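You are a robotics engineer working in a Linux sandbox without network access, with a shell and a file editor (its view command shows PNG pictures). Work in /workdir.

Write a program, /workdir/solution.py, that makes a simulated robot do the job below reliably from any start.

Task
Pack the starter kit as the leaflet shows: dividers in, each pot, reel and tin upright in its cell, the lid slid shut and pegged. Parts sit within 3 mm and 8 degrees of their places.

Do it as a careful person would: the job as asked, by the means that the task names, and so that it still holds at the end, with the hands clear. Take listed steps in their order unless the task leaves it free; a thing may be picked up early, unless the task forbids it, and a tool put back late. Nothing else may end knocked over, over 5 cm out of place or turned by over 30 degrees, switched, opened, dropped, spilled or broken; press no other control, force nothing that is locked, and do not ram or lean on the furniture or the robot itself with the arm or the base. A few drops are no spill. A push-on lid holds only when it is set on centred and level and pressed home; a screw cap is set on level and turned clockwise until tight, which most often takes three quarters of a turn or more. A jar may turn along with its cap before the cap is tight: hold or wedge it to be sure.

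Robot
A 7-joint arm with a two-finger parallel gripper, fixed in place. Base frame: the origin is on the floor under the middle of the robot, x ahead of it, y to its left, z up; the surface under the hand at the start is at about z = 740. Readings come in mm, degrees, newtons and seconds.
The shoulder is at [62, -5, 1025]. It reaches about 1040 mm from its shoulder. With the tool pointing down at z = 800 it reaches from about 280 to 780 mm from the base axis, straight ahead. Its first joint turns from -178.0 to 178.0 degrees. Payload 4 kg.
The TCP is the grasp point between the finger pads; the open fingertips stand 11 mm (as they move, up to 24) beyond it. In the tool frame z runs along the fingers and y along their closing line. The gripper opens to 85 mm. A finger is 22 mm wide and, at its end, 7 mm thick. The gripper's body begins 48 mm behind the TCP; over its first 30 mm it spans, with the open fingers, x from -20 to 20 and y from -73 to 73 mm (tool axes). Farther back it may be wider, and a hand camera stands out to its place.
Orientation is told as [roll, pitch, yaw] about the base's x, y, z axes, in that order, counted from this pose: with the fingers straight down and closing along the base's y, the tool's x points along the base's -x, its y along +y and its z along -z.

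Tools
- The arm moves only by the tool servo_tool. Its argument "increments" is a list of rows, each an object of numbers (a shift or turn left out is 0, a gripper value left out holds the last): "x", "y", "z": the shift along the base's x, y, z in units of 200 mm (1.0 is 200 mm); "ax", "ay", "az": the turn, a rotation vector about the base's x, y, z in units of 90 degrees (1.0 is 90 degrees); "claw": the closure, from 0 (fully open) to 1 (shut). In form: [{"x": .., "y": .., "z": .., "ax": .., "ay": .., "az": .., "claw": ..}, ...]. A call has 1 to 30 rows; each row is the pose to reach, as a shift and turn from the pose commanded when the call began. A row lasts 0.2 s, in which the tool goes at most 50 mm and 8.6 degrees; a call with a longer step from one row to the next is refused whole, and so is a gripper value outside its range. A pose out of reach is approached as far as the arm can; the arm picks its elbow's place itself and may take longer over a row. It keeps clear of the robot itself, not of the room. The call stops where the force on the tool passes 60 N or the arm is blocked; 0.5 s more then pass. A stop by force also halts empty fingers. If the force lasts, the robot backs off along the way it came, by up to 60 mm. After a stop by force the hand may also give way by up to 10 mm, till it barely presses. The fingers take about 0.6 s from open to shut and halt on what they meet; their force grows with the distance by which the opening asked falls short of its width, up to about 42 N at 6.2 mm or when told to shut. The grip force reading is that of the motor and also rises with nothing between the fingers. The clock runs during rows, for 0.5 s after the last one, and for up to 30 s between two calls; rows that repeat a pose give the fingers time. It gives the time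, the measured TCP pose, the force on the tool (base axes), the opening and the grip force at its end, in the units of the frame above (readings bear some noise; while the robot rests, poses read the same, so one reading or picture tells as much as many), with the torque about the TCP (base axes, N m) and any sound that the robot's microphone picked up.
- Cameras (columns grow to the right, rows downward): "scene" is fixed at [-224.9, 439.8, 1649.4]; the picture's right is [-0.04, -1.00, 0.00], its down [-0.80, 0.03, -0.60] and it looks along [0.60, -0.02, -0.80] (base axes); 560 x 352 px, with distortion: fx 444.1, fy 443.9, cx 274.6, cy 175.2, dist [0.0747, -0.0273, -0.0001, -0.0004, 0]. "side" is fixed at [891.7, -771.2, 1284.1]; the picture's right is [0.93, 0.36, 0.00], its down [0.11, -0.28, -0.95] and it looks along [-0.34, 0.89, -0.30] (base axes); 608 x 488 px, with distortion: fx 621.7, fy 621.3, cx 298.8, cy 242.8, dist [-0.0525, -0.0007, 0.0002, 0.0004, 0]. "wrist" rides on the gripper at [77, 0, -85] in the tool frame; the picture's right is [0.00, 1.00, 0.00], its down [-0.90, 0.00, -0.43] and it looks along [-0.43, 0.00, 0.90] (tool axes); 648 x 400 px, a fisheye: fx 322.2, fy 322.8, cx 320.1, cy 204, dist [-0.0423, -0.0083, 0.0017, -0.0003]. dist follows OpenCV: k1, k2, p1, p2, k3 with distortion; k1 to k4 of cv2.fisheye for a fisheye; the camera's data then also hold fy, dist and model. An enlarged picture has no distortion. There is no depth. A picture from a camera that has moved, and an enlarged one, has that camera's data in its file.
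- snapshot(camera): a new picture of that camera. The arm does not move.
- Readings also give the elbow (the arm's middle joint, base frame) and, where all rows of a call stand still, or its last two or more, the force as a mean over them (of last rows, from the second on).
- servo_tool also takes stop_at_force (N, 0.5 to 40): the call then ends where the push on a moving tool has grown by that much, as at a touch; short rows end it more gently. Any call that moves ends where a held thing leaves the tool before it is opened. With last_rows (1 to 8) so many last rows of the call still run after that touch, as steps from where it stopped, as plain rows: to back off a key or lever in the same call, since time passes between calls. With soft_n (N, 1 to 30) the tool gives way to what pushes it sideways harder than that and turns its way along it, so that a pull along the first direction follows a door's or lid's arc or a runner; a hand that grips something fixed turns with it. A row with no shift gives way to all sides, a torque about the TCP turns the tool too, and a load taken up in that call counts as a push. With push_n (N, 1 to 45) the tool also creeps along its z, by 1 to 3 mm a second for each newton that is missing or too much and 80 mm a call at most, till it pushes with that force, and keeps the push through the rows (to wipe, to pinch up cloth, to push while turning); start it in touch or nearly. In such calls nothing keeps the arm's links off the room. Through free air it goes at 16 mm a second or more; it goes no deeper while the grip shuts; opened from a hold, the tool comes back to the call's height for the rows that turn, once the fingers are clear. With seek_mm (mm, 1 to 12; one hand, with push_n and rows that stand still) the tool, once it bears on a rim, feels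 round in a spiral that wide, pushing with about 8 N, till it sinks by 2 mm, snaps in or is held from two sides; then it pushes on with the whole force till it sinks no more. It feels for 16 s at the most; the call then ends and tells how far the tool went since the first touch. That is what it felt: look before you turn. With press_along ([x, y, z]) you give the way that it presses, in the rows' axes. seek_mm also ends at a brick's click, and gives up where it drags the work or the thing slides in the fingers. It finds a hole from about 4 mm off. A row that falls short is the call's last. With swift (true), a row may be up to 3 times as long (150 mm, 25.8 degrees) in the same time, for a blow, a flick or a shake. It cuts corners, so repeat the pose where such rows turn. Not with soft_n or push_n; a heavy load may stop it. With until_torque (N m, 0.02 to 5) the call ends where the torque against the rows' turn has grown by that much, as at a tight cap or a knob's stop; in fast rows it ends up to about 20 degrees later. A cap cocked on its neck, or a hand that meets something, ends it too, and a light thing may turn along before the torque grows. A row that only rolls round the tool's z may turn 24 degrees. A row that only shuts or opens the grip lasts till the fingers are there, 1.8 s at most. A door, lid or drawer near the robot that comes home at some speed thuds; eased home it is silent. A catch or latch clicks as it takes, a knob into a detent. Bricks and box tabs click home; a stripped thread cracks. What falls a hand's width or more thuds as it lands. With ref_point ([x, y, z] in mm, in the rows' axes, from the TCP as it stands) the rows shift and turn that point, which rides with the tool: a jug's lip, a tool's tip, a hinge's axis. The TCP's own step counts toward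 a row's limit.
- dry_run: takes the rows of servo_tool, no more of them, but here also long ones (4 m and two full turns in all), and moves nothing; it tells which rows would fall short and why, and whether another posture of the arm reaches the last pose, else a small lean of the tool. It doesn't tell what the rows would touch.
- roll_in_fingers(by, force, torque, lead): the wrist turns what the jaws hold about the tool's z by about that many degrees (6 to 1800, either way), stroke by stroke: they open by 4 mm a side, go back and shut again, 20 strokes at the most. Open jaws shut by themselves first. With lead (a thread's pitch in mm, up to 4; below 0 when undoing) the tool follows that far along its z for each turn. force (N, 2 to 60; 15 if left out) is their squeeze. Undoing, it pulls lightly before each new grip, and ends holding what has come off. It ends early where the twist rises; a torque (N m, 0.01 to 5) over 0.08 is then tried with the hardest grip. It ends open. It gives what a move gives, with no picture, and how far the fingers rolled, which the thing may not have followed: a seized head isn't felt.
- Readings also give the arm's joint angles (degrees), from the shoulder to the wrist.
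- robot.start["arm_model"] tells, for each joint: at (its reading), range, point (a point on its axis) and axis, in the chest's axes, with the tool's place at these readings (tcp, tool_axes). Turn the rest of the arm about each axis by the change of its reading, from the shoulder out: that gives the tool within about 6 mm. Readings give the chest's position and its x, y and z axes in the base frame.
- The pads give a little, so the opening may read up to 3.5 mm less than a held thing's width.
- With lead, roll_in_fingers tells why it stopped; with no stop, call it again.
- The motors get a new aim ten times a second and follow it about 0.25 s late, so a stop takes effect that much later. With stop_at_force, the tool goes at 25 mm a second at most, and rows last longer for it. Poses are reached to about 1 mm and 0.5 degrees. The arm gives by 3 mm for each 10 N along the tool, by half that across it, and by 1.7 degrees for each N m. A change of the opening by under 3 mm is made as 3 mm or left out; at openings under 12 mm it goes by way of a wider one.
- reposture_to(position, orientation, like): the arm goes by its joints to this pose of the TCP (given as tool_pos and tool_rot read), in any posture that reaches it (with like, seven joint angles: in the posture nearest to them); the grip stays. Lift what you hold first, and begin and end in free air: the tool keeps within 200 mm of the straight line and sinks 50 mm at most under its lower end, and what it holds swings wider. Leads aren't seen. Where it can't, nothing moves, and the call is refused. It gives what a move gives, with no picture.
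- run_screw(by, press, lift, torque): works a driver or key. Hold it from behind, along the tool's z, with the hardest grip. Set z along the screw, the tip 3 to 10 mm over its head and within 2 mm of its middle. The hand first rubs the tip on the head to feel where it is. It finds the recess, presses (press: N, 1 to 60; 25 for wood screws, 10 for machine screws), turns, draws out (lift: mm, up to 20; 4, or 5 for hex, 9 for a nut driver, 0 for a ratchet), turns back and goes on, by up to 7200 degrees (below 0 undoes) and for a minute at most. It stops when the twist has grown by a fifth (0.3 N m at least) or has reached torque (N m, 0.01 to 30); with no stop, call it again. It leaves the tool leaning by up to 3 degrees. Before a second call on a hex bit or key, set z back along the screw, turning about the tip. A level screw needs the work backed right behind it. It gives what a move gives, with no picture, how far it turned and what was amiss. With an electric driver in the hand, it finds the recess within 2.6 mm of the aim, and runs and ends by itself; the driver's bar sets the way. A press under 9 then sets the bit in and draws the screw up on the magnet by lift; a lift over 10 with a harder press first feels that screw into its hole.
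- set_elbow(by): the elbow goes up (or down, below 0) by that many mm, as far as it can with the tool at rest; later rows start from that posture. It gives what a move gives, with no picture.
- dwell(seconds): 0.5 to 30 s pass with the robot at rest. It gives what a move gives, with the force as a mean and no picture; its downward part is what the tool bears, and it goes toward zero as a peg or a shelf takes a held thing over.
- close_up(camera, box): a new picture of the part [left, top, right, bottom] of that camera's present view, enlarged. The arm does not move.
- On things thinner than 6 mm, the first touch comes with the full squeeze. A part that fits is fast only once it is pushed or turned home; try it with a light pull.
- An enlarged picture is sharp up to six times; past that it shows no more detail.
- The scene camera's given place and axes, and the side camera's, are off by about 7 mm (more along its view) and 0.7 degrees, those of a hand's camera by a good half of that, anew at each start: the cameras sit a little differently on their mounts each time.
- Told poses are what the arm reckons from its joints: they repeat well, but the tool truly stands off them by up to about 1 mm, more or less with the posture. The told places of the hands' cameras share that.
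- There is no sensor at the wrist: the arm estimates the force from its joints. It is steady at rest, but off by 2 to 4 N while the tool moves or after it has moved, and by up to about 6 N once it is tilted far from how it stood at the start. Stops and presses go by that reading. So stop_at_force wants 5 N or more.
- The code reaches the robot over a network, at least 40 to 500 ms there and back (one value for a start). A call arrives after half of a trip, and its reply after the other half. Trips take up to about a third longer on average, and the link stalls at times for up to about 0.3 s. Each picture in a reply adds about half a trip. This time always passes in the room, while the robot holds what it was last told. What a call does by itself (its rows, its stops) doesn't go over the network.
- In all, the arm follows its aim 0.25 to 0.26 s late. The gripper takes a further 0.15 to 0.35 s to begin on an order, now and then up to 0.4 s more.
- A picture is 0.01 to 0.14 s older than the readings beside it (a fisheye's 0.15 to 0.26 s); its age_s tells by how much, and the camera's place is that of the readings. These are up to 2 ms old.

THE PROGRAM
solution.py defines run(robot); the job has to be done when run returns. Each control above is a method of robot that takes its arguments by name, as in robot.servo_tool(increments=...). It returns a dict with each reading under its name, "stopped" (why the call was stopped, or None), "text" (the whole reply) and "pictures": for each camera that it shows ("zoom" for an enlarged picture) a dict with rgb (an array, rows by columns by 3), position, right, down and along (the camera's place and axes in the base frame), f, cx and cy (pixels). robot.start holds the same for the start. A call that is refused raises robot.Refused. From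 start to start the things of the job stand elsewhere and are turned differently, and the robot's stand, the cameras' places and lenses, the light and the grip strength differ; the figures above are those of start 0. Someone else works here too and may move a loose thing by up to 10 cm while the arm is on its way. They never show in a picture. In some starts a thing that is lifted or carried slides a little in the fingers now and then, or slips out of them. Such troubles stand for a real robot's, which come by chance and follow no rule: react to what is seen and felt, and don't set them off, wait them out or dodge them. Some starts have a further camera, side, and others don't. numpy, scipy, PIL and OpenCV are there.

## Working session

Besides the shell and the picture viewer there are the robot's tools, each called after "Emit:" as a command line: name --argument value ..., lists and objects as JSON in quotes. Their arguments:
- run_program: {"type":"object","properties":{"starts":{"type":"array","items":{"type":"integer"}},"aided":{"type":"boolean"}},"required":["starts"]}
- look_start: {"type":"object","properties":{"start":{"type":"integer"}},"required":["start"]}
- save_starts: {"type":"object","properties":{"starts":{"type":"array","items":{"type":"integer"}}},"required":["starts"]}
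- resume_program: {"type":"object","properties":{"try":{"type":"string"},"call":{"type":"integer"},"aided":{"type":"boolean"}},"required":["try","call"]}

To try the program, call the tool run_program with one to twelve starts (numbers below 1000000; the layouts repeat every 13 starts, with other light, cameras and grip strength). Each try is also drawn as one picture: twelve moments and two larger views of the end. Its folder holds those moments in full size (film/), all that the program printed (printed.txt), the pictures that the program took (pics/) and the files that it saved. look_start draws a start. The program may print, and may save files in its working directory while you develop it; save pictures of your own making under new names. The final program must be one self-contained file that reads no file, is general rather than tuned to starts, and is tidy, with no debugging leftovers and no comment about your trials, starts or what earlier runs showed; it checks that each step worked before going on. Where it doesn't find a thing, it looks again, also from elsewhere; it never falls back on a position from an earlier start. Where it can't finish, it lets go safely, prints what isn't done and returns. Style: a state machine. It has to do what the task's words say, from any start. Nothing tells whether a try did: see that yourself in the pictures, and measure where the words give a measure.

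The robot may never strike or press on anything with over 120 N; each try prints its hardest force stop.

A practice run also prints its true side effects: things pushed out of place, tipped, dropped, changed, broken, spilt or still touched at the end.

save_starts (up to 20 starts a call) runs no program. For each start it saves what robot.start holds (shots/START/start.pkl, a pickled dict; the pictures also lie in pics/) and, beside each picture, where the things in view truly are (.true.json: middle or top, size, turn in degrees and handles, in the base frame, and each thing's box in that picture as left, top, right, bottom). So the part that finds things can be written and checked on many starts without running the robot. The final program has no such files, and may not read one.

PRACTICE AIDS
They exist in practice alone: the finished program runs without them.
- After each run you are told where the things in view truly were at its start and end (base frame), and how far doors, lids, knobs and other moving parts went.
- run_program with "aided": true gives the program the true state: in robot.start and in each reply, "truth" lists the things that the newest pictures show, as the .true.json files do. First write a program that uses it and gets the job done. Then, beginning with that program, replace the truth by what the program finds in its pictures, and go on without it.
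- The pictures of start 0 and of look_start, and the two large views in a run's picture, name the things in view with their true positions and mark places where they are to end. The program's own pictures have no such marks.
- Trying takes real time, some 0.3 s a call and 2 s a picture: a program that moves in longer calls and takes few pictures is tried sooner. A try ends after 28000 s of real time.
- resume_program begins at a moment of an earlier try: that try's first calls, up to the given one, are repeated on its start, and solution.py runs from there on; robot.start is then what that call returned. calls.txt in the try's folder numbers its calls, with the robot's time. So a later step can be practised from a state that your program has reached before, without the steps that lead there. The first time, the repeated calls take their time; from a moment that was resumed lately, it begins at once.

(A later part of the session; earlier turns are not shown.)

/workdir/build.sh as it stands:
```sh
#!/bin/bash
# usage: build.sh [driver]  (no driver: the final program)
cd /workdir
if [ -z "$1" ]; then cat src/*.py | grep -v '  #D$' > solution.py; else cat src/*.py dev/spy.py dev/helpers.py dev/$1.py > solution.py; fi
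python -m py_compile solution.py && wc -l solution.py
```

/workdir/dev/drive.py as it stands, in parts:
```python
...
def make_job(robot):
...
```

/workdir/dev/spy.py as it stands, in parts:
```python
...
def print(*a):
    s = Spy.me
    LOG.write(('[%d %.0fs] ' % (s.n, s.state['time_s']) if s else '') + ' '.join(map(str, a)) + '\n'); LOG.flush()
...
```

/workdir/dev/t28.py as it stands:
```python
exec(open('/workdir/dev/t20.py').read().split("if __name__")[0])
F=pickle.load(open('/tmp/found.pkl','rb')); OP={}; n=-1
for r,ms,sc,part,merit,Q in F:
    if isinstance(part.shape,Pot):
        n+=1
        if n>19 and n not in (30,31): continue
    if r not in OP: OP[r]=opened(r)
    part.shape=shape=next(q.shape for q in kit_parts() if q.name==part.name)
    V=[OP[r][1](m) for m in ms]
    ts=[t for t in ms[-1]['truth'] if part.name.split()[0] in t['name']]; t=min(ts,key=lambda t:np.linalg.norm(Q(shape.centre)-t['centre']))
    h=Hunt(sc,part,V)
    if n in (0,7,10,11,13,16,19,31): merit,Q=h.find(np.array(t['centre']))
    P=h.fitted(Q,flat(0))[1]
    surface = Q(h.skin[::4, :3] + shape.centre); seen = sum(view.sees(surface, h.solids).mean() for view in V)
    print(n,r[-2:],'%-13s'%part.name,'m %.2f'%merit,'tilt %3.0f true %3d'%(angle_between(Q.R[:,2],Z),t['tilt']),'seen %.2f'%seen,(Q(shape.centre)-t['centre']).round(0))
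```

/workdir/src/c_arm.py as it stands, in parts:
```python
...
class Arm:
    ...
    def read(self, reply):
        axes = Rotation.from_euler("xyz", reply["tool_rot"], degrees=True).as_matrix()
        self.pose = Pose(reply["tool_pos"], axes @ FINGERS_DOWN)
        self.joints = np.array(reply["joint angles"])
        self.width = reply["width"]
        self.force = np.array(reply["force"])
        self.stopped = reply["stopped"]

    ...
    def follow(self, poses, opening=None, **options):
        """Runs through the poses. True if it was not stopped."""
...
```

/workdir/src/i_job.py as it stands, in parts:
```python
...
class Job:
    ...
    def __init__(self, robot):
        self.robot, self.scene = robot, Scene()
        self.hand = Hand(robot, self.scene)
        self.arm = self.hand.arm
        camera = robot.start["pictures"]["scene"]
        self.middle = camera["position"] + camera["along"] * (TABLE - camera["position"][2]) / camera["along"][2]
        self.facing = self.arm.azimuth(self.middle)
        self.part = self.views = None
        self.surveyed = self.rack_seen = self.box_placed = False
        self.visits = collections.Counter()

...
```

```bash
cd /workdir && sed -i '/P=h.fitted/d' dev/t28.py && python dev/t28.py; cat dev/drive.py dev/res.py dev/spy.py dev/helpers.py dev/drop.py
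```

```text
-1 67 short divider m 1.22 tilt   0 true   0 seen 4.00 [-0.  1.  0.]
-1 67 short divider m 1.27 tilt  90 true  90 seen 3.67 [0. 1. 0.]
-1 67 short divider m 1.19 tilt  90 true  90 seen 3.29 [ 0.  1. -3.]
-1 68 short divider m 0.91 tilt 180 true   0 seen 4.00 [-0. -0.  0.]
-1 68 short divider m 1.30 tilt  90 true  90 seen 3.96 [ 1. -0. -0.]
-1 68 short divider m 1.11 tilt  97 true   0 seen 3.62 [-2. 47. 24.]
-1 69 long divider  m 0.94 tilt   0 true   0 seen 3.85 [ 1. -1.  0.]
-1 69 short divider m 1.22 tilt  90 true  82 seen 3.08 [104. -80. -31.]
-1 69 short divider m 1.05 tilt 180 true   0 seen 4.00 [ 0. -1. -0.]
-1 69 short divider m 1.48 tilt  91 true  90 seen 4.00 [ 1. -1. -0.]
-1 70 long divider  m 1.12 tilt   0 true   0 seen 4.00 [-1.  1. -0.]
-1 70 short divider m 1.09 tilt  90 true   0 seen 3.08 [-45. -15. -17.]
-1 70 short divider m 1.16 tilt  90 true   0 seen 3.42 [ 69.  13. -16.]
-1 70 short divider m 0.73 tilt 180 true  90 seen 3.21 [6. 4. 2.]
-1 71 short divider m 1.27 tilt 110 true 112 seen 3.92 [-1. -0.  2.]
-1 71 short divider m 1.43 tilt  90 true  90 seen 3.62 [-0.  0.  0.]
-1 71 short divider m 1.52 tilt  90 true  90 seen 3.88 [-0.  0.  0.]
-1 73 long divider  m 1.38 tilt  85 true  87 seen 3.87 [ 0.  1. -0.]
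-1 73 short divider m 0.83 tilt  90 true  48 seen 3.29 [-11. -13. -14.]
-1 73 short divider m 1.16 tilt  80 true  82 seen 3.67 [1. 0. 0.]
-1 73 short divider m 1.40 tilt 180 true   0 seen 4.00 [0. 0. 0.]
0 67 green pot     m 1.26 tilt   0 true   0 seen 4.00 [0. 0. 0.]
1 67 white reel    m 1.44 tilt   0 true   0 seen 4.00 [ 0. -0. -0.]
2 67 pink pot      m 0.96 tilt  90 true  90 seen 3.67 [-1.  0.  0.]
3 67 purple pot    m 0.92 tilt  90 true  90 seen 4.00 [ 1. -1.  0.]
4 67 blue reel     m 1.06 tilt  90 true  90 seen 4.00 [-0. -1.  0.]
5 70 white reel    m 1.30 tilt   0 true   0 seen 4.00 [0. 1. 2.]
6 70 clasp tin     m 0.92 tilt  90 true  90 seen 3.29 [-1.  1.  0.]
7 70 yellow pot    m 1.14 tilt   0 true   0 seen 3.92 [-0.  0.  0.]
8 70 purple pot    m 1.36 tilt   0 true   0 seen 4.00 [-0.  0.  0.]
9 70 blue reel     m 1.22 tilt  90 true  90 seen 3.96 [-1.  2.  0.]
10 70 red pot       m 0.80 tilt  90 true  90 seen 3.54 [-0.  2.  0.]
11 75 green pot     m 1.22 tilt   0 true   0 seen 4.00 [1. 0. 0.]
12 75 pink pot      m 1.16 tilt  90 true  90 seen 4.00 [2. 1. 0.]
13 75 red pot       m 1.14 tilt   0 true   0 seen 3.92 [0. 0. 0.]
14 75 yellow pot    m 1.20 tilt   0 true   0 seen 3.71 [ 1. -0.  0.]
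15 75 blue reel     m 1.25 tilt   0 true   0 seen 3.58 [ 1. -0.  0.]
16 77 purple pot    m 1.34 tilt   0 true   0 seen 4.00 [-0. -0.  0.]
17 77 purple pot    m 1.13 tilt  90 true  90 seen 4.00 [-0. -0.  0.]
18 77 purple pot    m 1.24 tilt 180 true   0 seen 4.00 [-1. -0.  0.]
19 77 purple pot    m 1.03 tilt 180 true 180 seen 4.00 [-0. -0.  0.]
30 90 purple pot    m 1.33 tilt 180 true   0 seen 4.00 [ 0. -0.  0.]
31 90 purple pot    m 1.11 tilt 180 true 180 seen 4.00 [ 1. -0.  0.]

import copy, os
CK = {}
def checkpoint(job, state, place=None):
    h = job.hand
    CK[Spy.me.n + 0.5 * (place is not None)] = pickle.dumps(dict(t=Spy.me.state['time_s'], state=state.__name__, place=place, flags=(job.surveyed, job.rack_seen, job.box_placed), middle=job.middle, facing=job.facing, shoulder=job.arm.shoulder, scene=job.scene, part=job.part, aim=job.arm.aim,
                                     hand={k: v for k, v in h.__dict__.items() if k not in ('robot', 'scene', 'arm')}))
    pickle.dump(CK, open('ck.pkl', 'wb'))
def make_job(robot):
    global JOB
    import sys, types
    mod = sys.modules.setdefault(__name__, types.ModuleType(__name__)); mod.__dict__.update(globals())
    robot = Spy(robot)
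    if robot.start['time_s'] < 1:
        JOB = job = Job(robot); return job, job.begin
    cks = [pickle.loads(b) for b in pickle.load(open('/workdir/runs/%s/ck.pkl' % FROM, 'rb')).values()]
    c = min(cks, key=lambda c: abs(c['t'] - robot.start['time_s'])); print('resume', c['state'], c['t'])
    JOB = job = Job.__new__(Job); job.robot = robot; job.scene = c['scene']; job.part = c['part']; job.middle = c['middle']; job.facing = c['facing']; job.visits = collections.Counter(); job.views = []; job.surveyed, job.rack_seen, job.box_placed = c['flags']
    job.hand = h = Hand.__new__(Hand); h.__dict__.update(c['hand']); h.robot = robot; h.scene = job.scene
    job.arm = h.arm = a = Arm.__new__(Arm); a.robot = robot; a.shoulder = c['shoulder']; a.aim = c['aim']
    a.read(robot.servo_tool(increments=[{}]))
    return job, getattr(job, c['state'])
def run(robot):
    job, state = make_job(robot)
    try: job.run(state)
    except Exception: print(traceback.format_exc())
    builtins.print('packed', sum(p.packed for p in job.scene.parts), 'troubles', sum(n for (s, _), n in job.visits.items() if s == job.recover))
exec(open('/workdir/dev/drive.py').read().replace('def run(robot)', 'def run0(robot)'))
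FROM='024_start78'
def run(robot):
    job, state = make_job(robot)
    Spy.verbose = True
    state()


import pickle, time, traceback, builtins
np.set_printoptions(suppress=True, precision=1, linewidth=220)
LOG = open('log.txt', 'w')
class Spy:
    me = None; verbose = False
    def __init__(s, robot):
        s.r = robot; s.start = robot.start; s.Refused = robot.Refused; s.truth = robot.start.get('truth', []); s.last = robot.start
        s.known = s.truth; s.pics = []; s.tag = ''; s.n = 0; Spy.me = s; s.state = robot.start
    def __getattr__(s, n):
        def f(**k):
            r = getattr(s.r, n)(**k); s.truth = r.get('truth', s.truth); s.truth = s.truth + [t for t in s.known if t['name'] not in [u['name'] for u in s.truth]]; s.known = s.truth; s.last = r; s.n += 1
            if 'tool_pos' in r: s.state = r
            if Spy.verbose and n == 'servo_tool': print('TEXT', [{a: round(b, 3) for a, b in row.items()} for row in k['increments']][-2:], r['text'][:700]) if s.n in (4, 5, 7) else None
            if r.get('stopped'): print('  stop:', r['stopped'][:110])
            for cam, p in r.get('pictures', {}).items():
                s.pics.append(dict(n=s.n, tag=s.tag, cam=cam, pic={a: b for a, b in p.items() if a != 'rgb'}, truth=s.truth,
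                                   **{a: s.state[a] for a in ('tool_pos', 'tool_rot', 'width', 'time_s')}))
                pickle.dump(s.pics, open('pics.pkl', 'wb'))
            return r
        return f
def print(*a):
    s = Spy.me
    LOG.write(('[%d %.0fs] ' % (s.n, s.state['time_s']) if s else '') + ' '.join(map(str, a)) + '\n'); LOG.flush()
def true(name): return [t for t in Spy.me.truth if name in t['name']]

def tpose(t):
    c = np.array(t['centre'])
    if 'peg' in t['name'] and 'block' not in t['name']:
        if t['tilt'] > 150: return Pose(c + 16 * Z, turn(180 * X))
        if t['tilt'] < 30: return Pose(c - 16 * Z)
        return None
    return level([*c[:2], t['foot_top_z'][0]], t['yaw'])
def nearest(pose, name):
    ts = true({'peg': 'locking', 'lid': 'sliding'}.get(name, name.split()[0] if 'divider' not in name and name != 'kit box' else name))
    return min(ts, key=lambda t: np.linalg.norm(np.array(t['centre']) - pose.p)) if ts else None
def err(pose, name):
    if pose is None: return 'none'
    t = nearest(pose, name)
    if t is None: return ''
    if tpose(t) is None or 30 < t['tilt'] < 150: return 'true %s yaw %s tilt %s; mine %s %s' % (t['centre'], t['yaw'], t['tilt'], pose(16 * Z), pose.R[:, 2].round(2).tolist())
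    return 'err %s %.1f' % ((pose.p - tpose(t).p), wrap(pose.yaw - t['yaw'], 180))
JOB = None
def inbox(part):
    b = true('kit box'); t = nearest(JOB.scene.box @ part.home, part.name)
    if not b or t is None: return ''
    return '%s at %s yaw %.0f tilt %s z %s' % (part.name, (Pose(tpose(b[0]).p, JOB.scene.box.R).inv()(t['centre']) - part.home.p)[:2], wrap(t['yaw'] - b[0]['yaw'] - part.home.yaw, 180), t['tilt'], t['foot_top_z'])
class Tab:
    def __init__(s, pts): s.h = cv2.convexHull(np.float32(pts)[:, :2].copy())
    def margin(s, p): return np.array([cv2.pointPolygonTest(s.h, (float(q[0]), float(q[1])), True) + 45 for q in p.reshape(-1, 3)]).reshape(p.shape[:-1])
Tab.distance = lambda s, p: np.full(p.shape[:-1], np.inf)
def from_truth(job):
    sc = job.scene; sc.box = tpose(true('kit box')[0])
    if sc.rack is None:
        sc.rack = Pose((tpose(true('long')[0]).p + tpose(true('short')[0]).p) / 2, tpose(true('long')[0]).R).at_height(TABLE)
        sc.table = Tab([t['centre'] for t in Spy.me.truth]); sc.peg_block = tpose(true('peg block')[0]) if true('peg block') else None
    shorts = true('short')
    for p in sc.parts: p.packed = False
    for p in sc.parts:
        home = sc.box @ p.home
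        if p.name == 'short divider':
            t = min(shorts, key=lambda t: np.linalg.norm(np.array(t['centre']) - home.p)); shorts.remove(t)
        else: t = nearest(home, p.name)
        p.pose = tpose(t) or p.pose
        if p.pose and np.linalg.norm(p.pose.p - home.p) < 3: p.packed = True
def held_error(hand):
    mine = hand.arm.pose @ hand.grip; part = hand.held; c = mine(part.shape.centre if not isinstance(part.shape, Lid) else 12 * Z); t = nearest(Pose(c), part.name)
    return '' if t is None else '%s tool %s tilt %s' % (part.name, hand.arm.pose.R.T @ (np.array(t['centre']) - c), t['tilt'])
def posed(part, pose):
    c = pose(part.shape.centre if not isinstance(part.shape, Lid) else 12 * Z) if not isinstance(part.shape, Peg) else pose(16 * Z); t = nearest(Pose(c), part.name)
    return 'at %s tilt %.0f %s' % (c, angle_between(pose.R[:, 2], Z), 'box' * JOB.scene.in_box(c)) + ('' if t is None else ' | err %s true tilt %s' % (c - t['centre'], t['tilt']))
exec(open('/workdir/dev/drive.py').read().replace('def run(robot)', 'def run0(robot)'))
def examine_views(job, point):
    hand = job.hand; az = job.arm.azimuth(point)
    for turned, tilt in ((0, 25), (-110, 0), (110, 0), (0, -5)):
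        sight = CAMERA(250 * unit(np.array([0, -0.17, 1])))
        options = [(abs(t - tilt) / 5 + abs(y) / 20, [Pose(point - hand_axes(az - 180 + turned + y, t) @ sight, hand_axes(az - 180 + turned + y, t))]) for y in (0, 20, -20, 40, -40) for t in range(-20, 70, 5)]
        (pose,), = hand.choose('look', options, 0, want=25, least=12)
        hand.travel(pose, 0); hand.picture(WIDE)
def drop(job, rng):
    hand, arm, part, scene = job.hand, job.arm, job.part, job.scene
    goal = Pose(scene.box(part.home.p), arm.aim.R).at_height(CRUISE)
    goal = Pose(goal.p, turn(rng.uniform(-50, 50) * Z) @ goal.R)
    first = hand.lifted(arm.aim, CRUISE); hand.go(first)
    poses = arm.steps(first, goal, 30, True); k = max(1, int(rng.uniform(0.1, 1.15) * len(poses)))
    arm.follow(poses[:k]) if k > 3 else None
    rest = (poses[k:] if k > 3 else poses)[:4] or [poses[-1]]
    hand.held = None; lost = (arm.aim @ hand.grip)(part.shape.centre)
    arm.follow(rest, opening=arm.width + 14); arm.follow([arm.aim] * 5)
    part.pose = None; print('dropped', part.name, lost); Spy.me.tag = 'drop ' + part.name
    hand.go(hand.lifted(arm.aim, 930))
    examine_views(job, np.r_[lost[:2], TABLE + 20])
    name = {'peg': 'locking', 'lid': 'sliding'}.get(part.name, part.name.split()[0])
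    print('now', [(t['centre'], t['yaw'], t['tilt'], t['foot_top_z']) for t in true(name)]); checkpoint(job, job.survey)
def run(robot):
    job, state = make_job(robot); seed = int(abs(robot.start['tool_pos'][0]) * 10); rng = np.random.default_rng(seed)
    mode = seed % 2 if MODE is None else MODE
    try:
        state = state(); state = state(); job.box_placed = True
        for part in job.scene.parts[:4]:
            job.part = part; Spy.me.tag = part.name
            try:
                if part.pose is None: job.look_into_rack()
                job.pick_divider()
                if mode == 1 or (part is job.scene.parts[0] and rng.random() < 0.4): job.insert_divider()
                else: drop(job, rng)
            except Trouble as t: print('Trouble', t); job.hand.withdraw()
        if mode == 1:
            for index in rng.permutation(8):
                job.part = part = job.scene.pots[index]; Spy.me.tag = part.name
                try:
                    if job.pick_pot().__name__ == 'place_pot':
                        if rng.random() < 0.3: job.place_pot(); part.packed = True
                        else: drop(job, rng)
                except Trouble as t: print('Trouble', t); job.hand.withdraw()
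        Spy.me.tag = 'end'; job.sweep(); checkpoint(job, job.survey)
    except Exception: print(traceback.format_exc())
MODE = 1
```

```bash
cd /workdir && ./build.sh drive
```

```text
2472 solution.py
```

Emit:
run_program --starts '[77,78,90,82,85,87,88,74]' --aided true

```text
start 77: the program ran to its end; ended at 151 s after 70 calls; force stops 0; side effects: kb long is still touched; picture: runs/027_start77/film.png
truly, at the start (base frame, mm): kit box middle [538.0, 285.0, 771.0], turned -40.0 degrees; long divider middle [729.0, 52.0, 759.0], turned -25.0 degrees; short divider middle [683.0, -46.0, 759.0], turned -25.0 degrees; short divider middle [698.0, -13.0, 759.0], turned -25.0 degrees; short divider middle [714.0, 20.0, 759.0], turned -25.0 degrees; red bead pot middle [314.0, 398.0, 760.0], turned 126.0 degrees; yellow bead pot middle [470.0, 586.0, 760.0], turned -48.0 degrees; green bead pot middle [315.0, 503.0, 760.0], turned 169.0 degrees; purple bead pot middle [414.0, 540.0, 760.0], turned -106.0 degrees; pink bead pot middle [480.0, 665.0, 760.0], turned 71.0 degrees; white thread reel middle [549.0, 512.0, 760.0], turned -75.0 degrees; blue thread reel middle [374.0, 451.0, 760.0], turned -78.0 degrees; clasp tin middle [307.0, 301.0, 759.0], turned 126.0 degrees; sliding lid middle [954.0, 156.0, 752.0], turned 149.0 degrees; locking peg middle [571.0, 451.0, 756.0], turned 141.0 degrees; peg block middle [516.0, 148.0, 751.0], turned -45.0 degrees
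truly, at the end (base frame, mm): kit box middle [590.0, 233.0, 771.0], turned -40.0 degrees; long divider middle [729.0, 52.0, 779.0], turned -25.0 degrees; short divider middle [683.0, -46.0, 759.0], turned -25.0 degrees; short divider middle [698.0, -13.0, 759.0], turned -25.0 degrees; short divider middle [714.0, 20.0, 759.0], turned -25.0 degrees; red bead pot middle [314.0, 398.0, 760.0], turned 126.0 degrees; yellow bead pot middle [470.0, 586.0, 760.0], turned -48.0 degrees; green bead pot middle [315.0, 503.0, 760.0], turned 169.0 degrees; purple bead pot middle [414.0, 540.0, 760.0], turned -106.0 degrees; pink bead pot middle [480.0, 665.0, 760.0], turned 71.0 degrees; white thread reel middle [549.0, 512.0, 760.0], turned -75.0 degrees; blue thread reel middle [374.0, 451.0, 760.0], turned -78.0 degrees; clasp tin middle [307.0, 301.0, 759.0], turned 126.0 degrees; sliding lid middle [954.0, 156.0, 752.0], turned 149.0 degrees; locking peg middle [571.0, 451.0, 756.0], turned 141.0 degrees; divider rack middle [706.0, 3.0, 746.0], turned -25.0 degrees
packed 0 troubles 1

start 78: the program ran to its end; ended at 173 s after 70 calls; force stops 0; side effects: kb long is still touched; picture: runs/027_start78/film.png
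truly, at the start (base frame, mm): kit box middle [493.0, 476.0, 771.0], turned 50.0 degrees; long divider middle [594.0, 287.0, 759.0], turned -54.0 degrees; short divider middle [507.0, 223.0, 759.0], turned -54.0 degrees; short divider middle [536.0, 244.0, 759.0], turned -54.0 degrees; short divider middle [565.0, 265.0, 759.0], turned -54.0 degrees; red bead pot middle [437.0, 582.0, 760.0], turned -34.0 degrees; yellow bead pot middle [194.0, 477.0, 760.0], turned -61.0 degrees; green bead pot middle [260.0, 786.0, 760.0], turned -126.0 degrees; purple bead pot middle [348.0, 519.0, 760.0], turned 90.0 degrees; pink bead pot middle [209.0, 629.0, 760.0], turned -156.0 degrees; white thread reel middle [279.0, 449.0, 760.0], turned 38.0 degrees; blue thread reel middle [311.0, 610.0, 760.0], turned -22.0 degrees; clasp tin middle [254.0, 692.0, 759.0], turned -173.0 degrees; sliding lid middle [745.0, 323.0, 752.0], turned -46.0 degrees; locking peg middle [308.0, 411.0, 756.0], turned -111.0 degrees; peg block middle [410.0, 325.0, 751.0], turned -45.0 degrees
truly, at the end (base frame, mm): kit box middle [439.0, 488.0, 771.0], turned -29.0 degrees; long divider middle [594.0, 287.0, 779.0], turned -54.0 degrees; short divider middle [507.0, 223.0, 759.0], turned -54.0 degrees; short divider middle [536.0, 244.0, 759.0], turned -54.0 degrees; short divider middle [565.0, 265.0, 759.0], turned -54.0 degrees; red bead pot middle [129.0, 601.0, 760.0], turned -14.0 degrees; yellow bead pot middle [194.0, 477.0, 760.0], turned -61.0 degrees; green bead pot middle [260.0, 786.0, 760.0], turned -126.0 degrees; purple bead pot middle [244.0, 550.0, 760.0], turned 110.0 degrees; pink bead pot middle [209.0, 629.0, 760.0], turned -156.0 degrees; white thread reel middle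 [279.0, 449.0, 760.0], turned 38.0 degrees; blue thread reel middle [311.0, 610.0, 760.0], turned -22.0 degrees; clasp tin middle [254.0, 692.0, 759.0], turned -173.0 degrees; sliding lid middle [745.0, 323.0, 752.0], turned -46.0 degrees; locking peg middle [308.0, 411.0, 756.0], turned -111.0 degrees; divider rack middle [551.0, 255.0, 746.0], turned -54.0 degrees
packed 0 troubles 0

start 90: the program ran to its end; ended at 86 s after 39 calls; force stops 0; side effects: kb long is still touched; picture: runs/027_start90/film.png
truly, at the start (base frame, mm): kit box middle [538.0, 285.0, 771.0], turned -40.0 degrees; long divider middle [729.0, 52.0, 759.0], turned -25.0 degrees; short divider middle [683.0, -46.0, 759.0], turned -25.0 degrees; short divider middle [698.0, -13.0, 759.0], turned -25.0 degrees; short divider middle [714.0, 20.0, 759.0], turned -25.0 degrees; red bead pot middle [314.0, 398.0, 760.0], turned 126.0 degrees; yellow bead pot middle [470.0, 586.0, 760.0], turned -48.0 degrees; green bead pot middle [315.0, 503.0, 760.0], turned 169.0 degrees; purple bead pot middle [414.0, 540.0, 760.0], turned -106.0 degrees; pink bead pot middle [480.0, 665.0, 760.0], turned 71.0 degrees; white thread reel middle [549.0, 512.0, 760.0], turned -75.0 degrees; blue thread reel middle [374.0, 451.0, 760.0], turned -78.0 degrees; clasp tin middle [307.0, 301.0, 759.0], turned 126.0 degrees; sliding lid middle [954.0, 156.0, 752.0], turned 149.0 degrees; locking peg middle [571.0, 451.0, 756.0], turned 141.0 degrees; peg block middle [516.0, 148.0, 751.0], turned -45.0 degrees
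truly, at the end (base frame, mm): kit box middle [538.0, 285.0, 771.0], turned -40.0 degrees; long divider middle [730.0, 52.0, 779.0], turned -25.0 degrees; short divider middle [683.0, -46.0, 759.0], turned -25.0 degrees; short divider middle [699.0, -13.0, 759.0], turned -25.0 degrees; short divider middle [714.0, 20.0, 759.0], turned -25.0 degrees; red bead pot middle [314.0, 398.0, 760.0], turned 126.0 degrees; yellow bead pot middle [470.0, 586.0, 760.0], turned -48.0 degrees; green bead pot middle [315.0, 503.0, 760.0], turned 169.0 degrees; purple bead pot middle [414.0, 540.0, 760.0], turned -106.0 degrees; pink bead pot middle [480.0, 665.0, 760.0], turned 71.0 degrees; white thread reel middle [549.0, 512.0, 760.0], turned -75.0 degrees; blue thread reel middle [374.0, 451.0, 760.0], turned -78.0 degrees; clasp tin middle [307.0, 301.0, 759.0], turned 126.0 degrees; sliding lid middle [954.0, 156.0, 752.0], turned 149.0 degrees; locking peg middle [571.0, 451.0, 756.0], turned 141.0 degrees; divider rack middle [706.0, 3.0, 746.0], turned -25.0 degrees
packed 0 troubles 0

start 82: the program ran to its end; ended at 87 s after 46 calls; force stops 0; side effects: kb long is still touched; picture: runs/027_start82/film.png
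truly, at the start (base frame, mm): kit box middle [503.0, 519.0, 771.0], turned -51.0 degrees; long divider middle [617.0, 284.0, 759.0], turned -54.0 degrees; short divider middle [530.0, 220.0, 759.0], turned -54.0 degrees; short divider middle [559.0, 242.0, 759.0], turned -54.0 degrees; short divider middle [588.0, 263.0, 759.0], turned -54.0 degrees; red bead pot middle [277.0, 612.0, 760.0], turned 44.0 degrees; yellow bead pot middle [449.0, 400.0, 760.0], turned 140.0 degrees; green bead pot middle [163.0, 616.0, 760.0], turned -176.0 degrees; purple bead pot middle [247.0, 850.0, 760.0], turned -100.0 degrees; pink bead pot middle [312.0, 659.0, 760.0], turned 148.0 degrees; white thread reel middle [246.0, 745.0, 760.0], turned -119.0 degrees; blue thread reel middle [400.0, 714.0, 760.0], turned 97.0 degrees; clasp tin middle [318.0, 395.0, 759.0], turned 166.0 degrees; sliding lid middle [720.0, 351.0, 752.0], turned 138.0 degrees; locking peg middle [269.0, 514.0, 756.0], turned -16.0 degrees; peg block middle [375.0, 361.0, 751.0], turned -45.0 degrees
truly, at the end (base frame, mm): kit box middle [433.0, 525.0, 771.0], turned -31.0 degrees; long divider middle [618.0, 284.0, 780.0], turned -54.0 degrees; short divider middle [530.0, 220.0, 759.0], turned -54.0 degrees; short divider middle [559.0, 242.0, 759.0], turned -54.0 degrees; short divider middle [588.0, 263.0, 759.0], turned -54.0 degrees; red bead pot middle [277.0, 612.0, 760.0], turned 44.0 degrees; yellow bead pot middle [449.0, 400.0, 760.0], turned 140.0 degrees; green bead pot middle [163.0, 616.0, 760.0], turned -176.0 degrees; purple bead pot middle [247.0, 850.0, 760.0], turned -100.0 degrees; pink bead pot middle [312.0, 659.0, 760.0], turned 148.0 degrees; white thread reel middle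 [246.0, 745.0, 760.0], turned -119.0 degrees; blue thread reel middle [400.0, 714.0, 760.0], turned 97.0 degrees; clasp tin middle [318.0, 395.0, 759.0], turned 166.0 degrees; sliding lid middle [720.0, 351.0, 752.0], turned 138.0 degrees; locking peg middle [269.0, 514.0, 756.0], turned -16.0 degrees; divider rack middle [574.0, 252.0, 746.0], turned -54.0 degrees
packed 0 troubles 0

start 85: the program ran to its end; ended at 90 s after 41 calls; force stops 0; side effects: kb long is still touched; picture: runs/027_start85/film.png
truly, at the start (base frame, mm): kit box middle [416.0, 370.0, 771.0], turned -45.0 degrees; long divider middle [632.0, 110.0, 759.0], turned -47.0 degrees; short divider middle [553.0, 37.0, 759.0], turned -47.0 degrees; short divider middle [579.0, 61.0, 759.0], turned -47.0 degrees; short divider middle [605.0, 86.0, 759.0], turned -47.0 degrees; red bead pot middle [284.0, 310.0, 760.0], turned 7.0 degrees; yellow bead pot middle [117.0, 648.0, 760.0], turned 10.0 degrees; green bead pot middle [160.0, 592.0, 760.0], turned -143.0 degrees; purple bead pot middle [266.0, 747.0, 760.0], turned -42.0 degrees; pink bead pot middle [327.0, 527.0, 760.0], turned -132.0 degrees; white thread reel middle [256.0, 493.0, 760.0], turned -98.0 degrees; blue thread reel middle [437.0, 518.0, 760.0], turned -11.0 degrees; clasp tin middle [207.0, 383.0, 759.0], turned -115.0 degrees; sliding lid middle [854.0, 237.0, 752.0], turned 98.0 degrees; locking peg middle [502.0, 175.0, 756.0], turned 75.0 degrees
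truly, at the end (base frame, mm): kit box middle [416.0, 370.0, 771.0], turned -45.0 degrees; long divider middle [632.0, 110.0, 779.0], turned -47.0 degrees; short divider middle [553.0, 37.0, 759.0], turned -47.0 degrees; short divider middle [579.0, 61.0, 759.0], turned -47.0 degrees; short divider middle [605.0, 86.0, 759.0], turned -47.0 degrees; red bead pot middle [284.0, 310.0, 760.0], turned 7.0 degrees; yellow bead pot middle [117.0, 648.0, 760.0], turned 10.0 degrees; green bead pot middle [160.0, 592.0, 760.0], turned -143.0 degrees; purple bead pot middle [266.0, 747.0, 760.0], turned -42.0 degrees; pink bead pot middle [327.0, 527.0, 760.0], turned -132.0 degrees; white thread reel middle [256.0, 493.0, 760.0], turned -98.0 degrees; blue thread reel middle [437.0, 518.0, 760.0], turned -11.0 degrees; clasp tin middle [207.0, 383.0, 759.0], turned -115.0 degrees; sliding lid middle [854.0, 237.0, 752.0], turned 98.0 degrees; locking peg middle [502.0, 175.0, 756.0], turned 75.0 degrees; divider rack middle [592.0, 73.0, 746.0], turned -47.0 degrees
packed 0 troubles 0

start 87: the program ran to its end; ended at 110 s after 49 calls; force stops 0; side effects: kb long is still touched; picture: runs/027_start87/film.png
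truly, at the start (base frame, mm): kit box middle [419.0, 424.0, 771.0], turned 43.0 degrees; long divider middle [744.0, 128.0, 759.0], turned -51.0 degrees; short divider middle [659.0, 60.0, 759.0], turned -51.0 degrees; short divider middle [687.0, 83.0, 759.0], turned -51.0 degrees; short divider middle [715.0, 105.0, 759.0], turned -51.0 degrees; red bead pot middle [305.0, 472.0, 760.0], turned 108.0 degrees; yellow bead pot middle [353.0, 640.0, 760.0], turned 83.0 degrees; green bead pot middle [224.0, 500.0, 760.0], turned -19.0 degrees; purple bead pot middle [329.0, 568.0, 760.0], turned 175.0 degrees; pink bead pot middle [222.0, 586.0, 760.0], turned 48.0 degrees; white thread reel middle [258.0, 692.0, 760.0], turned 52.0 degrees; blue thread reel middle [495.0, 587.0, 760.0], turned -157.0 degrees; clasp tin middle [443.0, 658.0, 759.0], turned -167.0 degrees; sliding lid middle [756.0, 282.0, 752.0], turned -40.0 degrees; locking peg middle [571.0, 219.0, 756.0], turned -65.0 degrees
truly, at the end (base frame, mm): kit box middle [455.0, 422.0, 771.0], turned 112.0 degrees; long divider middle [744.0, 128.0, 779.0], turned -52.0 degrees; short divider middle [659.0, 60.0, 759.0], turned -51.0 degrees; short divider middle [687.0, 83.0, 759.0], turned -51.0 degrees; short divider middle [715.0, 105.0, 759.0], turned -51.0 degrees; red bead pot middle [305.0, 472.0, 760.0], turned 108.0 degrees; yellow bead pot middle [353.0, 640.0, 760.0], turned 83.0 degrees; green bead pot middle [224.0, 500.0, 760.0], turned -19.0 degrees; purple bead pot middle [329.0, 568.0, 760.0], turned 175.0 degrees; pink bead pot middle [222.0, 586.0, 760.0], turned 48.0 degrees; white thread reel middle [258.0, 692.0, 760.0], turned 52.0 degrees; blue thread reel middle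 [495.0, 587.0, 760.0], turned -157.0 degrees; clasp tin middle [443.0, 658.0, 759.0], turned -167.0 degrees; sliding lid middle [756.0, 282.0, 752.0], turned -40.0 degrees; locking peg middle [571.0, 219.0, 756.0], turned -65.0 degrees; divider rack middle [701.0, 94.0, 746.0], turned -51.0 degrees
packed 0 troubles 0

start 88: the program ran to its end; ended at 79 s after 39 calls; force stops 0; side effects: kb long is still touched; picture: runs/027_start88/film.png
truly, at the start (base frame, mm): kit box middle [616.0, 183.0, 771.0], turned 113.0 degrees; long divider middle [728.0, -95.0, 759.0], turned -47.0 degrees; short divider middle [650.0, -169.0, 759.0], turned -47.0 degrees; short divider middle [676.0, -145.0, 759.0], turned -47.0 degrees; short divider middle [702.0, -120.0, 759.0], turned -47.0 degrees; red bead pot middle [420.0, 87.0, 760.0], turned -164.0 degrees; yellow bead pot middle [277.0, 359.0, 760.0], turned -117.0 degrees; green bead pot middle [388.0, 351.0, 760.0], turned -148.0 degrees; purple bead pot middle [473.0, 353.0, 760.0], turned 45.0 degrees; pink bead pot middle [360.0, 289.0, 760.0], turned -68.0 degrees; white thread reel middle [295.0, 231.0, 760.0], turned 101.0 degrees; blue thread reel middle [600.0, 547.0, 760.0], turned -28.0 degrees; clasp tin middle [546.0, 477.0, 759.0], turned 62.0 degrees; sliding lid middle [827.0, -40.0, 752.0], turned -40.0 degrees; locking peg middle [605.0, -24.0, 756.0], turned -147.0 degrees; peg block middle [516.0, 7.0, 751.0], turned -45.0 degrees
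truly, at the end (base frame, mm): kit box middle [616.0, 183.0, 771.0], turned 113.0 degrees; long divider middle [729.0, -95.0, 779.0], turned -46.0 degrees; short divider middle [650.0, -169.0, 759.0], turned -47.0 degrees; short divider middle [676.0, -145.0, 759.0], turned -47.0 degrees; short divider middle [702.0, -120.0, 759.0], turned -47.0 degrees; red bead pot middle [420.0, 87.0, 760.0], turned -164.0 degrees; yellow bead pot middle [277.0, 359.0, 760.0], turned -117.0 degrees; green bead pot middle [388.0, 351.0, 760.0], turned -148.0 degrees; purple bead pot middle [473.0, 353.0, 760.0], turned 45.0 degrees; pink bead pot middle [360.0, 289.0, 760.0], turned -68.0 degrees; white thread reel middle [295.0, 231.0, 760.0], turned 101.0 degrees; blue thread reel middle [600.0, 547.0, 760.0], turned -28.0 degrees; clasp tin middle [546.0, 477.0, 759.0], turned 62.0 degrees; sliding lid middle [827.0, -40.0, 752.0], turned -40.0 degrees; locking peg middle [605.0, -24.0, 756.0], turned -147.0 degrees; divider rack middle [689.0, -132.0, 746.0], turned -47.0 degrees
packed 0 troubles 0

start 74: the program ran to its end; ended at 104 s after 51 calls; force stops 0; side effects: kb long is still touched; picture: runs/027_start74/film.png
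truly, at the start (base frame, mm): kit box middle [419.0, 424.0, 771.0], turned 43.0 degrees; long divider middle [744.0, 128.0, 759.0], turned -51.0 degrees; short divider middle [659.0, 60.0, 759.0], turned -51.0 degrees; short divider middle [687.0, 83.0, 759.0], turned -51.0 degrees; short divider middle [715.0, 105.0, 759.0], turned -51.0 degrees; red bead pot middle [305.0, 472.0, 760.0], turned 108.0 degrees; yellow bead pot middle [353.0, 640.0, 760.0], turned 83.0 degrees; green bead pot middle [224.0, 500.0, 760.0], turned -19.0 degrees; purple bead pot middle [329.0, 568.0, 760.0], turned 175.0 degrees; pink bead pot middle [222.0, 586.0, 760.0], turned 48.0 degrees; white thread reel middle [258.0, 692.0, 760.0], turned 52.0 degrees; blue thread reel middle [495.0, 587.0, 760.0], turned -157.0 degrees; clasp tin middle [443.0, 658.0, 759.0], turned -167.0 degrees; sliding lid middle [756.0, 282.0, 752.0], turned -40.0 degrees; locking peg middle [571.0, 219.0, 756.0], turned -65.0 degrees; peg block middle [481.0, 255.0, 751.0], turned -45.0 degrees
truly, at the end (base frame, mm): kit box middle [456.0, 422.0, 771.0], turned 112.0 degrees; long divider middle [744.0, 129.0, 779.0], turned -51.0 degrees; short divider middle [659.0, 60.0, 759.0], turned -51.0 degrees; short divider middle [688.0, 83.0, 759.0], turned -51.0 degrees; short divider middle [716.0, 105.0, 759.0], turned -51.0 degrees; red bead pot middle [305.0, 472.0, 760.0], turned 108.0 degrees; yellow bead pot middle [353.0, 640.0, 760.0], turned 83.0 degrees; green bead pot middle [224.0, 500.0, 760.0], turned -19.0 degrees; purple bead pot middle [329.0, 568.0, 760.0], turned 175.0 degrees; pink bead pot middle [222.0, 586.0, 760.0], turned 48.0 degrees; white thread reel middle [258.0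, 692.0, 760.0], turned 52.0 degrees; blue thread reel middle [495.0, 587.0, 760.0], turned -157.0 degrees; clasp tin middle [443.0, 658.0, 759.0], turned -167.0 degrees; sliding lid middle [756.0, 282.0, 752.0], turned -40.0 degrees; locking peg middle [571.0, 219.0, 756.0], turned -65.0 degrees; divider rack middle [702.0, 94.0, 746.0], turned -51.0 degrees
packed 0 troubles 0
```

```bash
cd /workdir && tail -22 runs/027_start85/log.txt | cut -c1-220; grep -h "Trouble" runs/027_*/log.txt
```

```text
[33 77s] rack 0.86 long divider [0.89, 0.48, 0.52, 0.59]
[33 77s] rack 0.86 short divider [0.97, 0.97, 0.97]
[33 77s] rack 0.86 short divider [0.97, 0.97]
[33 77s] rack 0.86 short divider [0.97]
[33 77s] == choose long divider
[33 77s] == make_room long divider
[33 77s] == choose long divider
[33 77s] == pick_divider long divider
[35 82s] measure long divider 0.86 [-0.4  0.1  0. ] err [-0.1 -0.6  0. ] -0.4
[38 88s] take long divider 4.2 [ 0.1  0.3 -0.3]
[39 90s] == insert_divider long divider
[39 90s] Traceback (most recent call last):
  File "solution.py", line 2470, in run
    try: job.run(state)
         ~~~~~~~^^^^^^^
  File "solution.py", line 1667, in run
    state = state()
  File "solution.py", line 2025, in insert_divider
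    (hover, _), end = hand.choose("reach into the box", options, 16, but=scene.dividers, least=-3)
    ^^^^^^^^^^
ValueError: too many values to unpack (expected 2)

[30 61s] Trouble: the box was not where it had been seen.
```

```bash
cd /workdir && sed -i 's/(hover, _), end = hand.choose("reach into the box"/(hover, *_), end = hand.choose("reach into the box"/' src/i_job.py && cat > dev/drop.py <<'E'
exec(open('/workdir/dev/drive.py').read().replace('def run(robot)', 'def run0(robot)'))
KINDS = open('/workdir/dev/kinds.txt').read().split()
def run(robot):
    job, state = make_job(robot); seed = int(abs(robot.start['pictures']['scene']['position'][0]) * 1000) if 'scene' in robot.start.get('pictures', {}) else 1
    rng = np.random.default_rng(seed); sc = job.scene
    groups = dict(long=sc.parts[:1], short=sc.parts[1:4], pot=sc.pots, tin=[sc.pots[4]], lid=[sc.lid], peg=[sc.parts[-1]])
    victims = [groups[k.split(':')[0]][rng.integers(len(groups[k.split(':')[0]]))] for k in KINDS if rng.random() < float((k + ':1').split(':')[1])]
    print('victims', [v.name for v in victims])
    hand, arm = job.hand, job.arm; follow = arm.follow
    def dropping(poses, opening=None, **o):
        part = hand.held
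        if part in victims and len(poses) > 8 and not o and poses[-1].p[2] > 840 and np.linalg.norm((poses[-1].p - arm.aim.p)[:2]) > 40:
            victims.remove(part); k = int(rng.uniform(0.15, 1.1) * len(poses)); k = max(k, 3)
            follow(poses[:k]); rest = poses[k:k + 2] or poses[-1:]
            follow(rest + rest[-1:] * 2, opening=arm.width + 14); follow([arm.aim], opening=0)
            arm.stopped = 'the held thing left the tool'; print('DROPPED', part.name, arm.aim.p); return False
        return follow(poses, opening, **o)
    arm.follow = dropping
    try: job.run(state)
    except Exception: print(traceback.format_exc())
    builtins.print('packed', sum(p.packed for p in job.scene.parts), 'troubles', sum(n for (s, _), n in job.visits.items() if s == job.recover))
E
./build.sh drive
```

```text
2472 solution.py
```

Emit:
run_program --starts '[77,78]' --aided true

```text
start 77: the program ran to its end; ended at 943 s after 405 calls; force stops 0; side effects: none; picture: runs/028_start77/film.png
truly, at the start (base frame, mm): kit box middle [538.0, 285.0, 771.0], turned -40.0 degrees; long divider middle [729.0, 52.0, 759.0], turned -25.0 degrees; short divider middle [683.0, -46.0, 759.0], turned -25.0 degrees; short divider middle [698.0, -13.0, 759.0], turned -25.0 degrees; short divider middle [714.0, 20.0, 759.0], turned -25.0 degrees; red bead pot middle [314.0, 398.0, 760.0], turned 126.0 degrees; yellow bead pot middle [470.0, 586.0, 760.0], turned -48.0 degrees; green bead pot middle [315.0, 503.0, 760.0], turned 169.0 degrees; purple bead pot middle [414.0, 540.0, 760.0], turned -106.0 degrees; pink bead pot middle [480.0, 665.0, 760.0], turned 71.0 degrees; white thread reel middle [549.0, 512.0, 760.0], turned -75.0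 degrees; blue thread reel middle [374.0, 451.0, 760.0], turned -78.0 degrees; clasp tin middle [307.0, 301.0, 759.0], turned 126.0 degrees; sliding lid middle [954.0, 156.0, 752.0], turned 149.0 degrees; locking peg middle [571.0, 451.0, 756.0], turned 141.0 degrees; peg block middle [516.0, 148.0, 751.0], turned -45.0 degrees
truly, at the end (base frame, mm): kit box middle [539.0, 287.0, 771.0], turned -39.0 degrees; long divider middle [534.0, 291.0, 762.0], turned -39.0 degrees; short divider middle [575.0, 256.0, 762.0], turned 51.0 degrees; short divider middle [534.0, 291.0, 762.0], turned 51.0 degrees; short divider middle [492.0, 324.0, 762.0], turned 51.0 degrees; red bead pot middle [488.0, 366.0, 768.0], turned 120.0 degrees; yellow bead pot middle [530.0, 328.0, 768.0], turned -78.0 degrees; green bead pot middle [571.0, 294.0, 768.0], turned 19.0 degrees; purple bead pot middle [612.0, 260.0, 768.0], turned -175.0 degrees; pink bead pot middle [454.0, 320.0, 768.0], turned 167.0 degrees; white thread reel middle [496.0, 287.0, 768.0], turned -90.0 degrees; blue thread reel middle [538.0, 253.0, 768.0], turned -122.0 degrees; clasp tin middle [579.0, 219.0, 767.0], turned -58.0 degrees; sliding lid middle [541.0, 285.0, 804.0], turned -39.0 degrees; locking peg middle [625.0, 216.0, 796.0], turned 115.0 degrees; peg block middle [516.0, 148.0, 751.0], turned -45.0 degrees
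packed 14 troubles 4

start 78: the program ran to its end; ended at 761 s after 347 calls; force stops 0; side effects: none; picture: runs/028_start78/film.png
truly, at the start (base frame, mm): kit box middle [493.0, 476.0, 771.0], turned 50.0 degrees; long divider middle [594.0, 287.0, 759.0], turned -54.0 degrees; short divider middle [507.0, 223.0, 759.0], turned -54.0 degrees; short divider middle [536.0, 244.0, 759.0], turned -54.0 degrees; short divider middle [565.0, 265.0, 759.0], turned -54.0 degrees; red bead pot middle [437.0, 582.0, 760.0], turned -34.0 degrees; yellow bead pot middle [194.0, 477.0, 760.0], turned -61.0 degrees; green bead pot middle [260.0, 786.0, 760.0], turned -126.0 degrees; purple bead pot middle [348.0, 519.0, 760.0], turned 90.0 degrees; pink bead pot middle [209.0, 629.0, 760.0], turned -156.0 degrees; white thread reel middle [279.0, 449.0, 760.0], turned 38.0 degrees; blue thread reel middle [311.0, 610.0, 760.0], turned -22.0 degrees; clasp tin middle [254.0, 692.0, 759.0], turned -173.0 degrees; sliding lid middle [745.0, 323.0, 752.0], turned -46.0 degrees; locking peg middle [308.0, 411.0, 756.0], turned -111.0 degrees; peg block middle [410.0, 325.0, 751.0], turned -45.0 degrees
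truly, at the end (base frame, mm): kit box middle [441.0, 489.0, 771.0], turned -30.0 degrees; long divider middle [435.0, 492.0, 762.0], turned -30.0 degrees; short divider middle [482.0, 465.0, 762.0], turned 60.0 degrees; short divider middle [435.0, 492.0, 762.0], turned 60.0 degrees; short divider middle [388.0, 518.0, 762.0], turned 60.0 degrees; red bead pot middle [378.0, 555.0, 768.0], turned -155.0 degrees; yellow bead pot middle [425.0, 529.0, 768.0], turned -84.0 degrees; green bead pot middle [472.0, 502.0, 768.0], turned -117.0 degrees; purple bead pot middle [520.0, 475.0, 768.0], turned 15.0 degrees; pink bead pot middle [353.0, 509.0, 768.0], turned 159.0 degrees; white thread reel middle [399.0, 482.0, 768.0], turned 60.0 degrees; blue thread reel middle [446.0, 455.0, 768.0], turned 85.0 degrees; clasp tin middle [492.0, 428.0, 767.0], turned -10.0 degrees; sliding lid middle [443.0, 488.0, 804.0], turned -30.0 degrees; locking peg middle [536.0, 434.0, 796.0], turned -149.0 degrees; peg block middle [410.0, 325.0, 751.0], turned -45.0 degrees
packed 14 troubles 1
```

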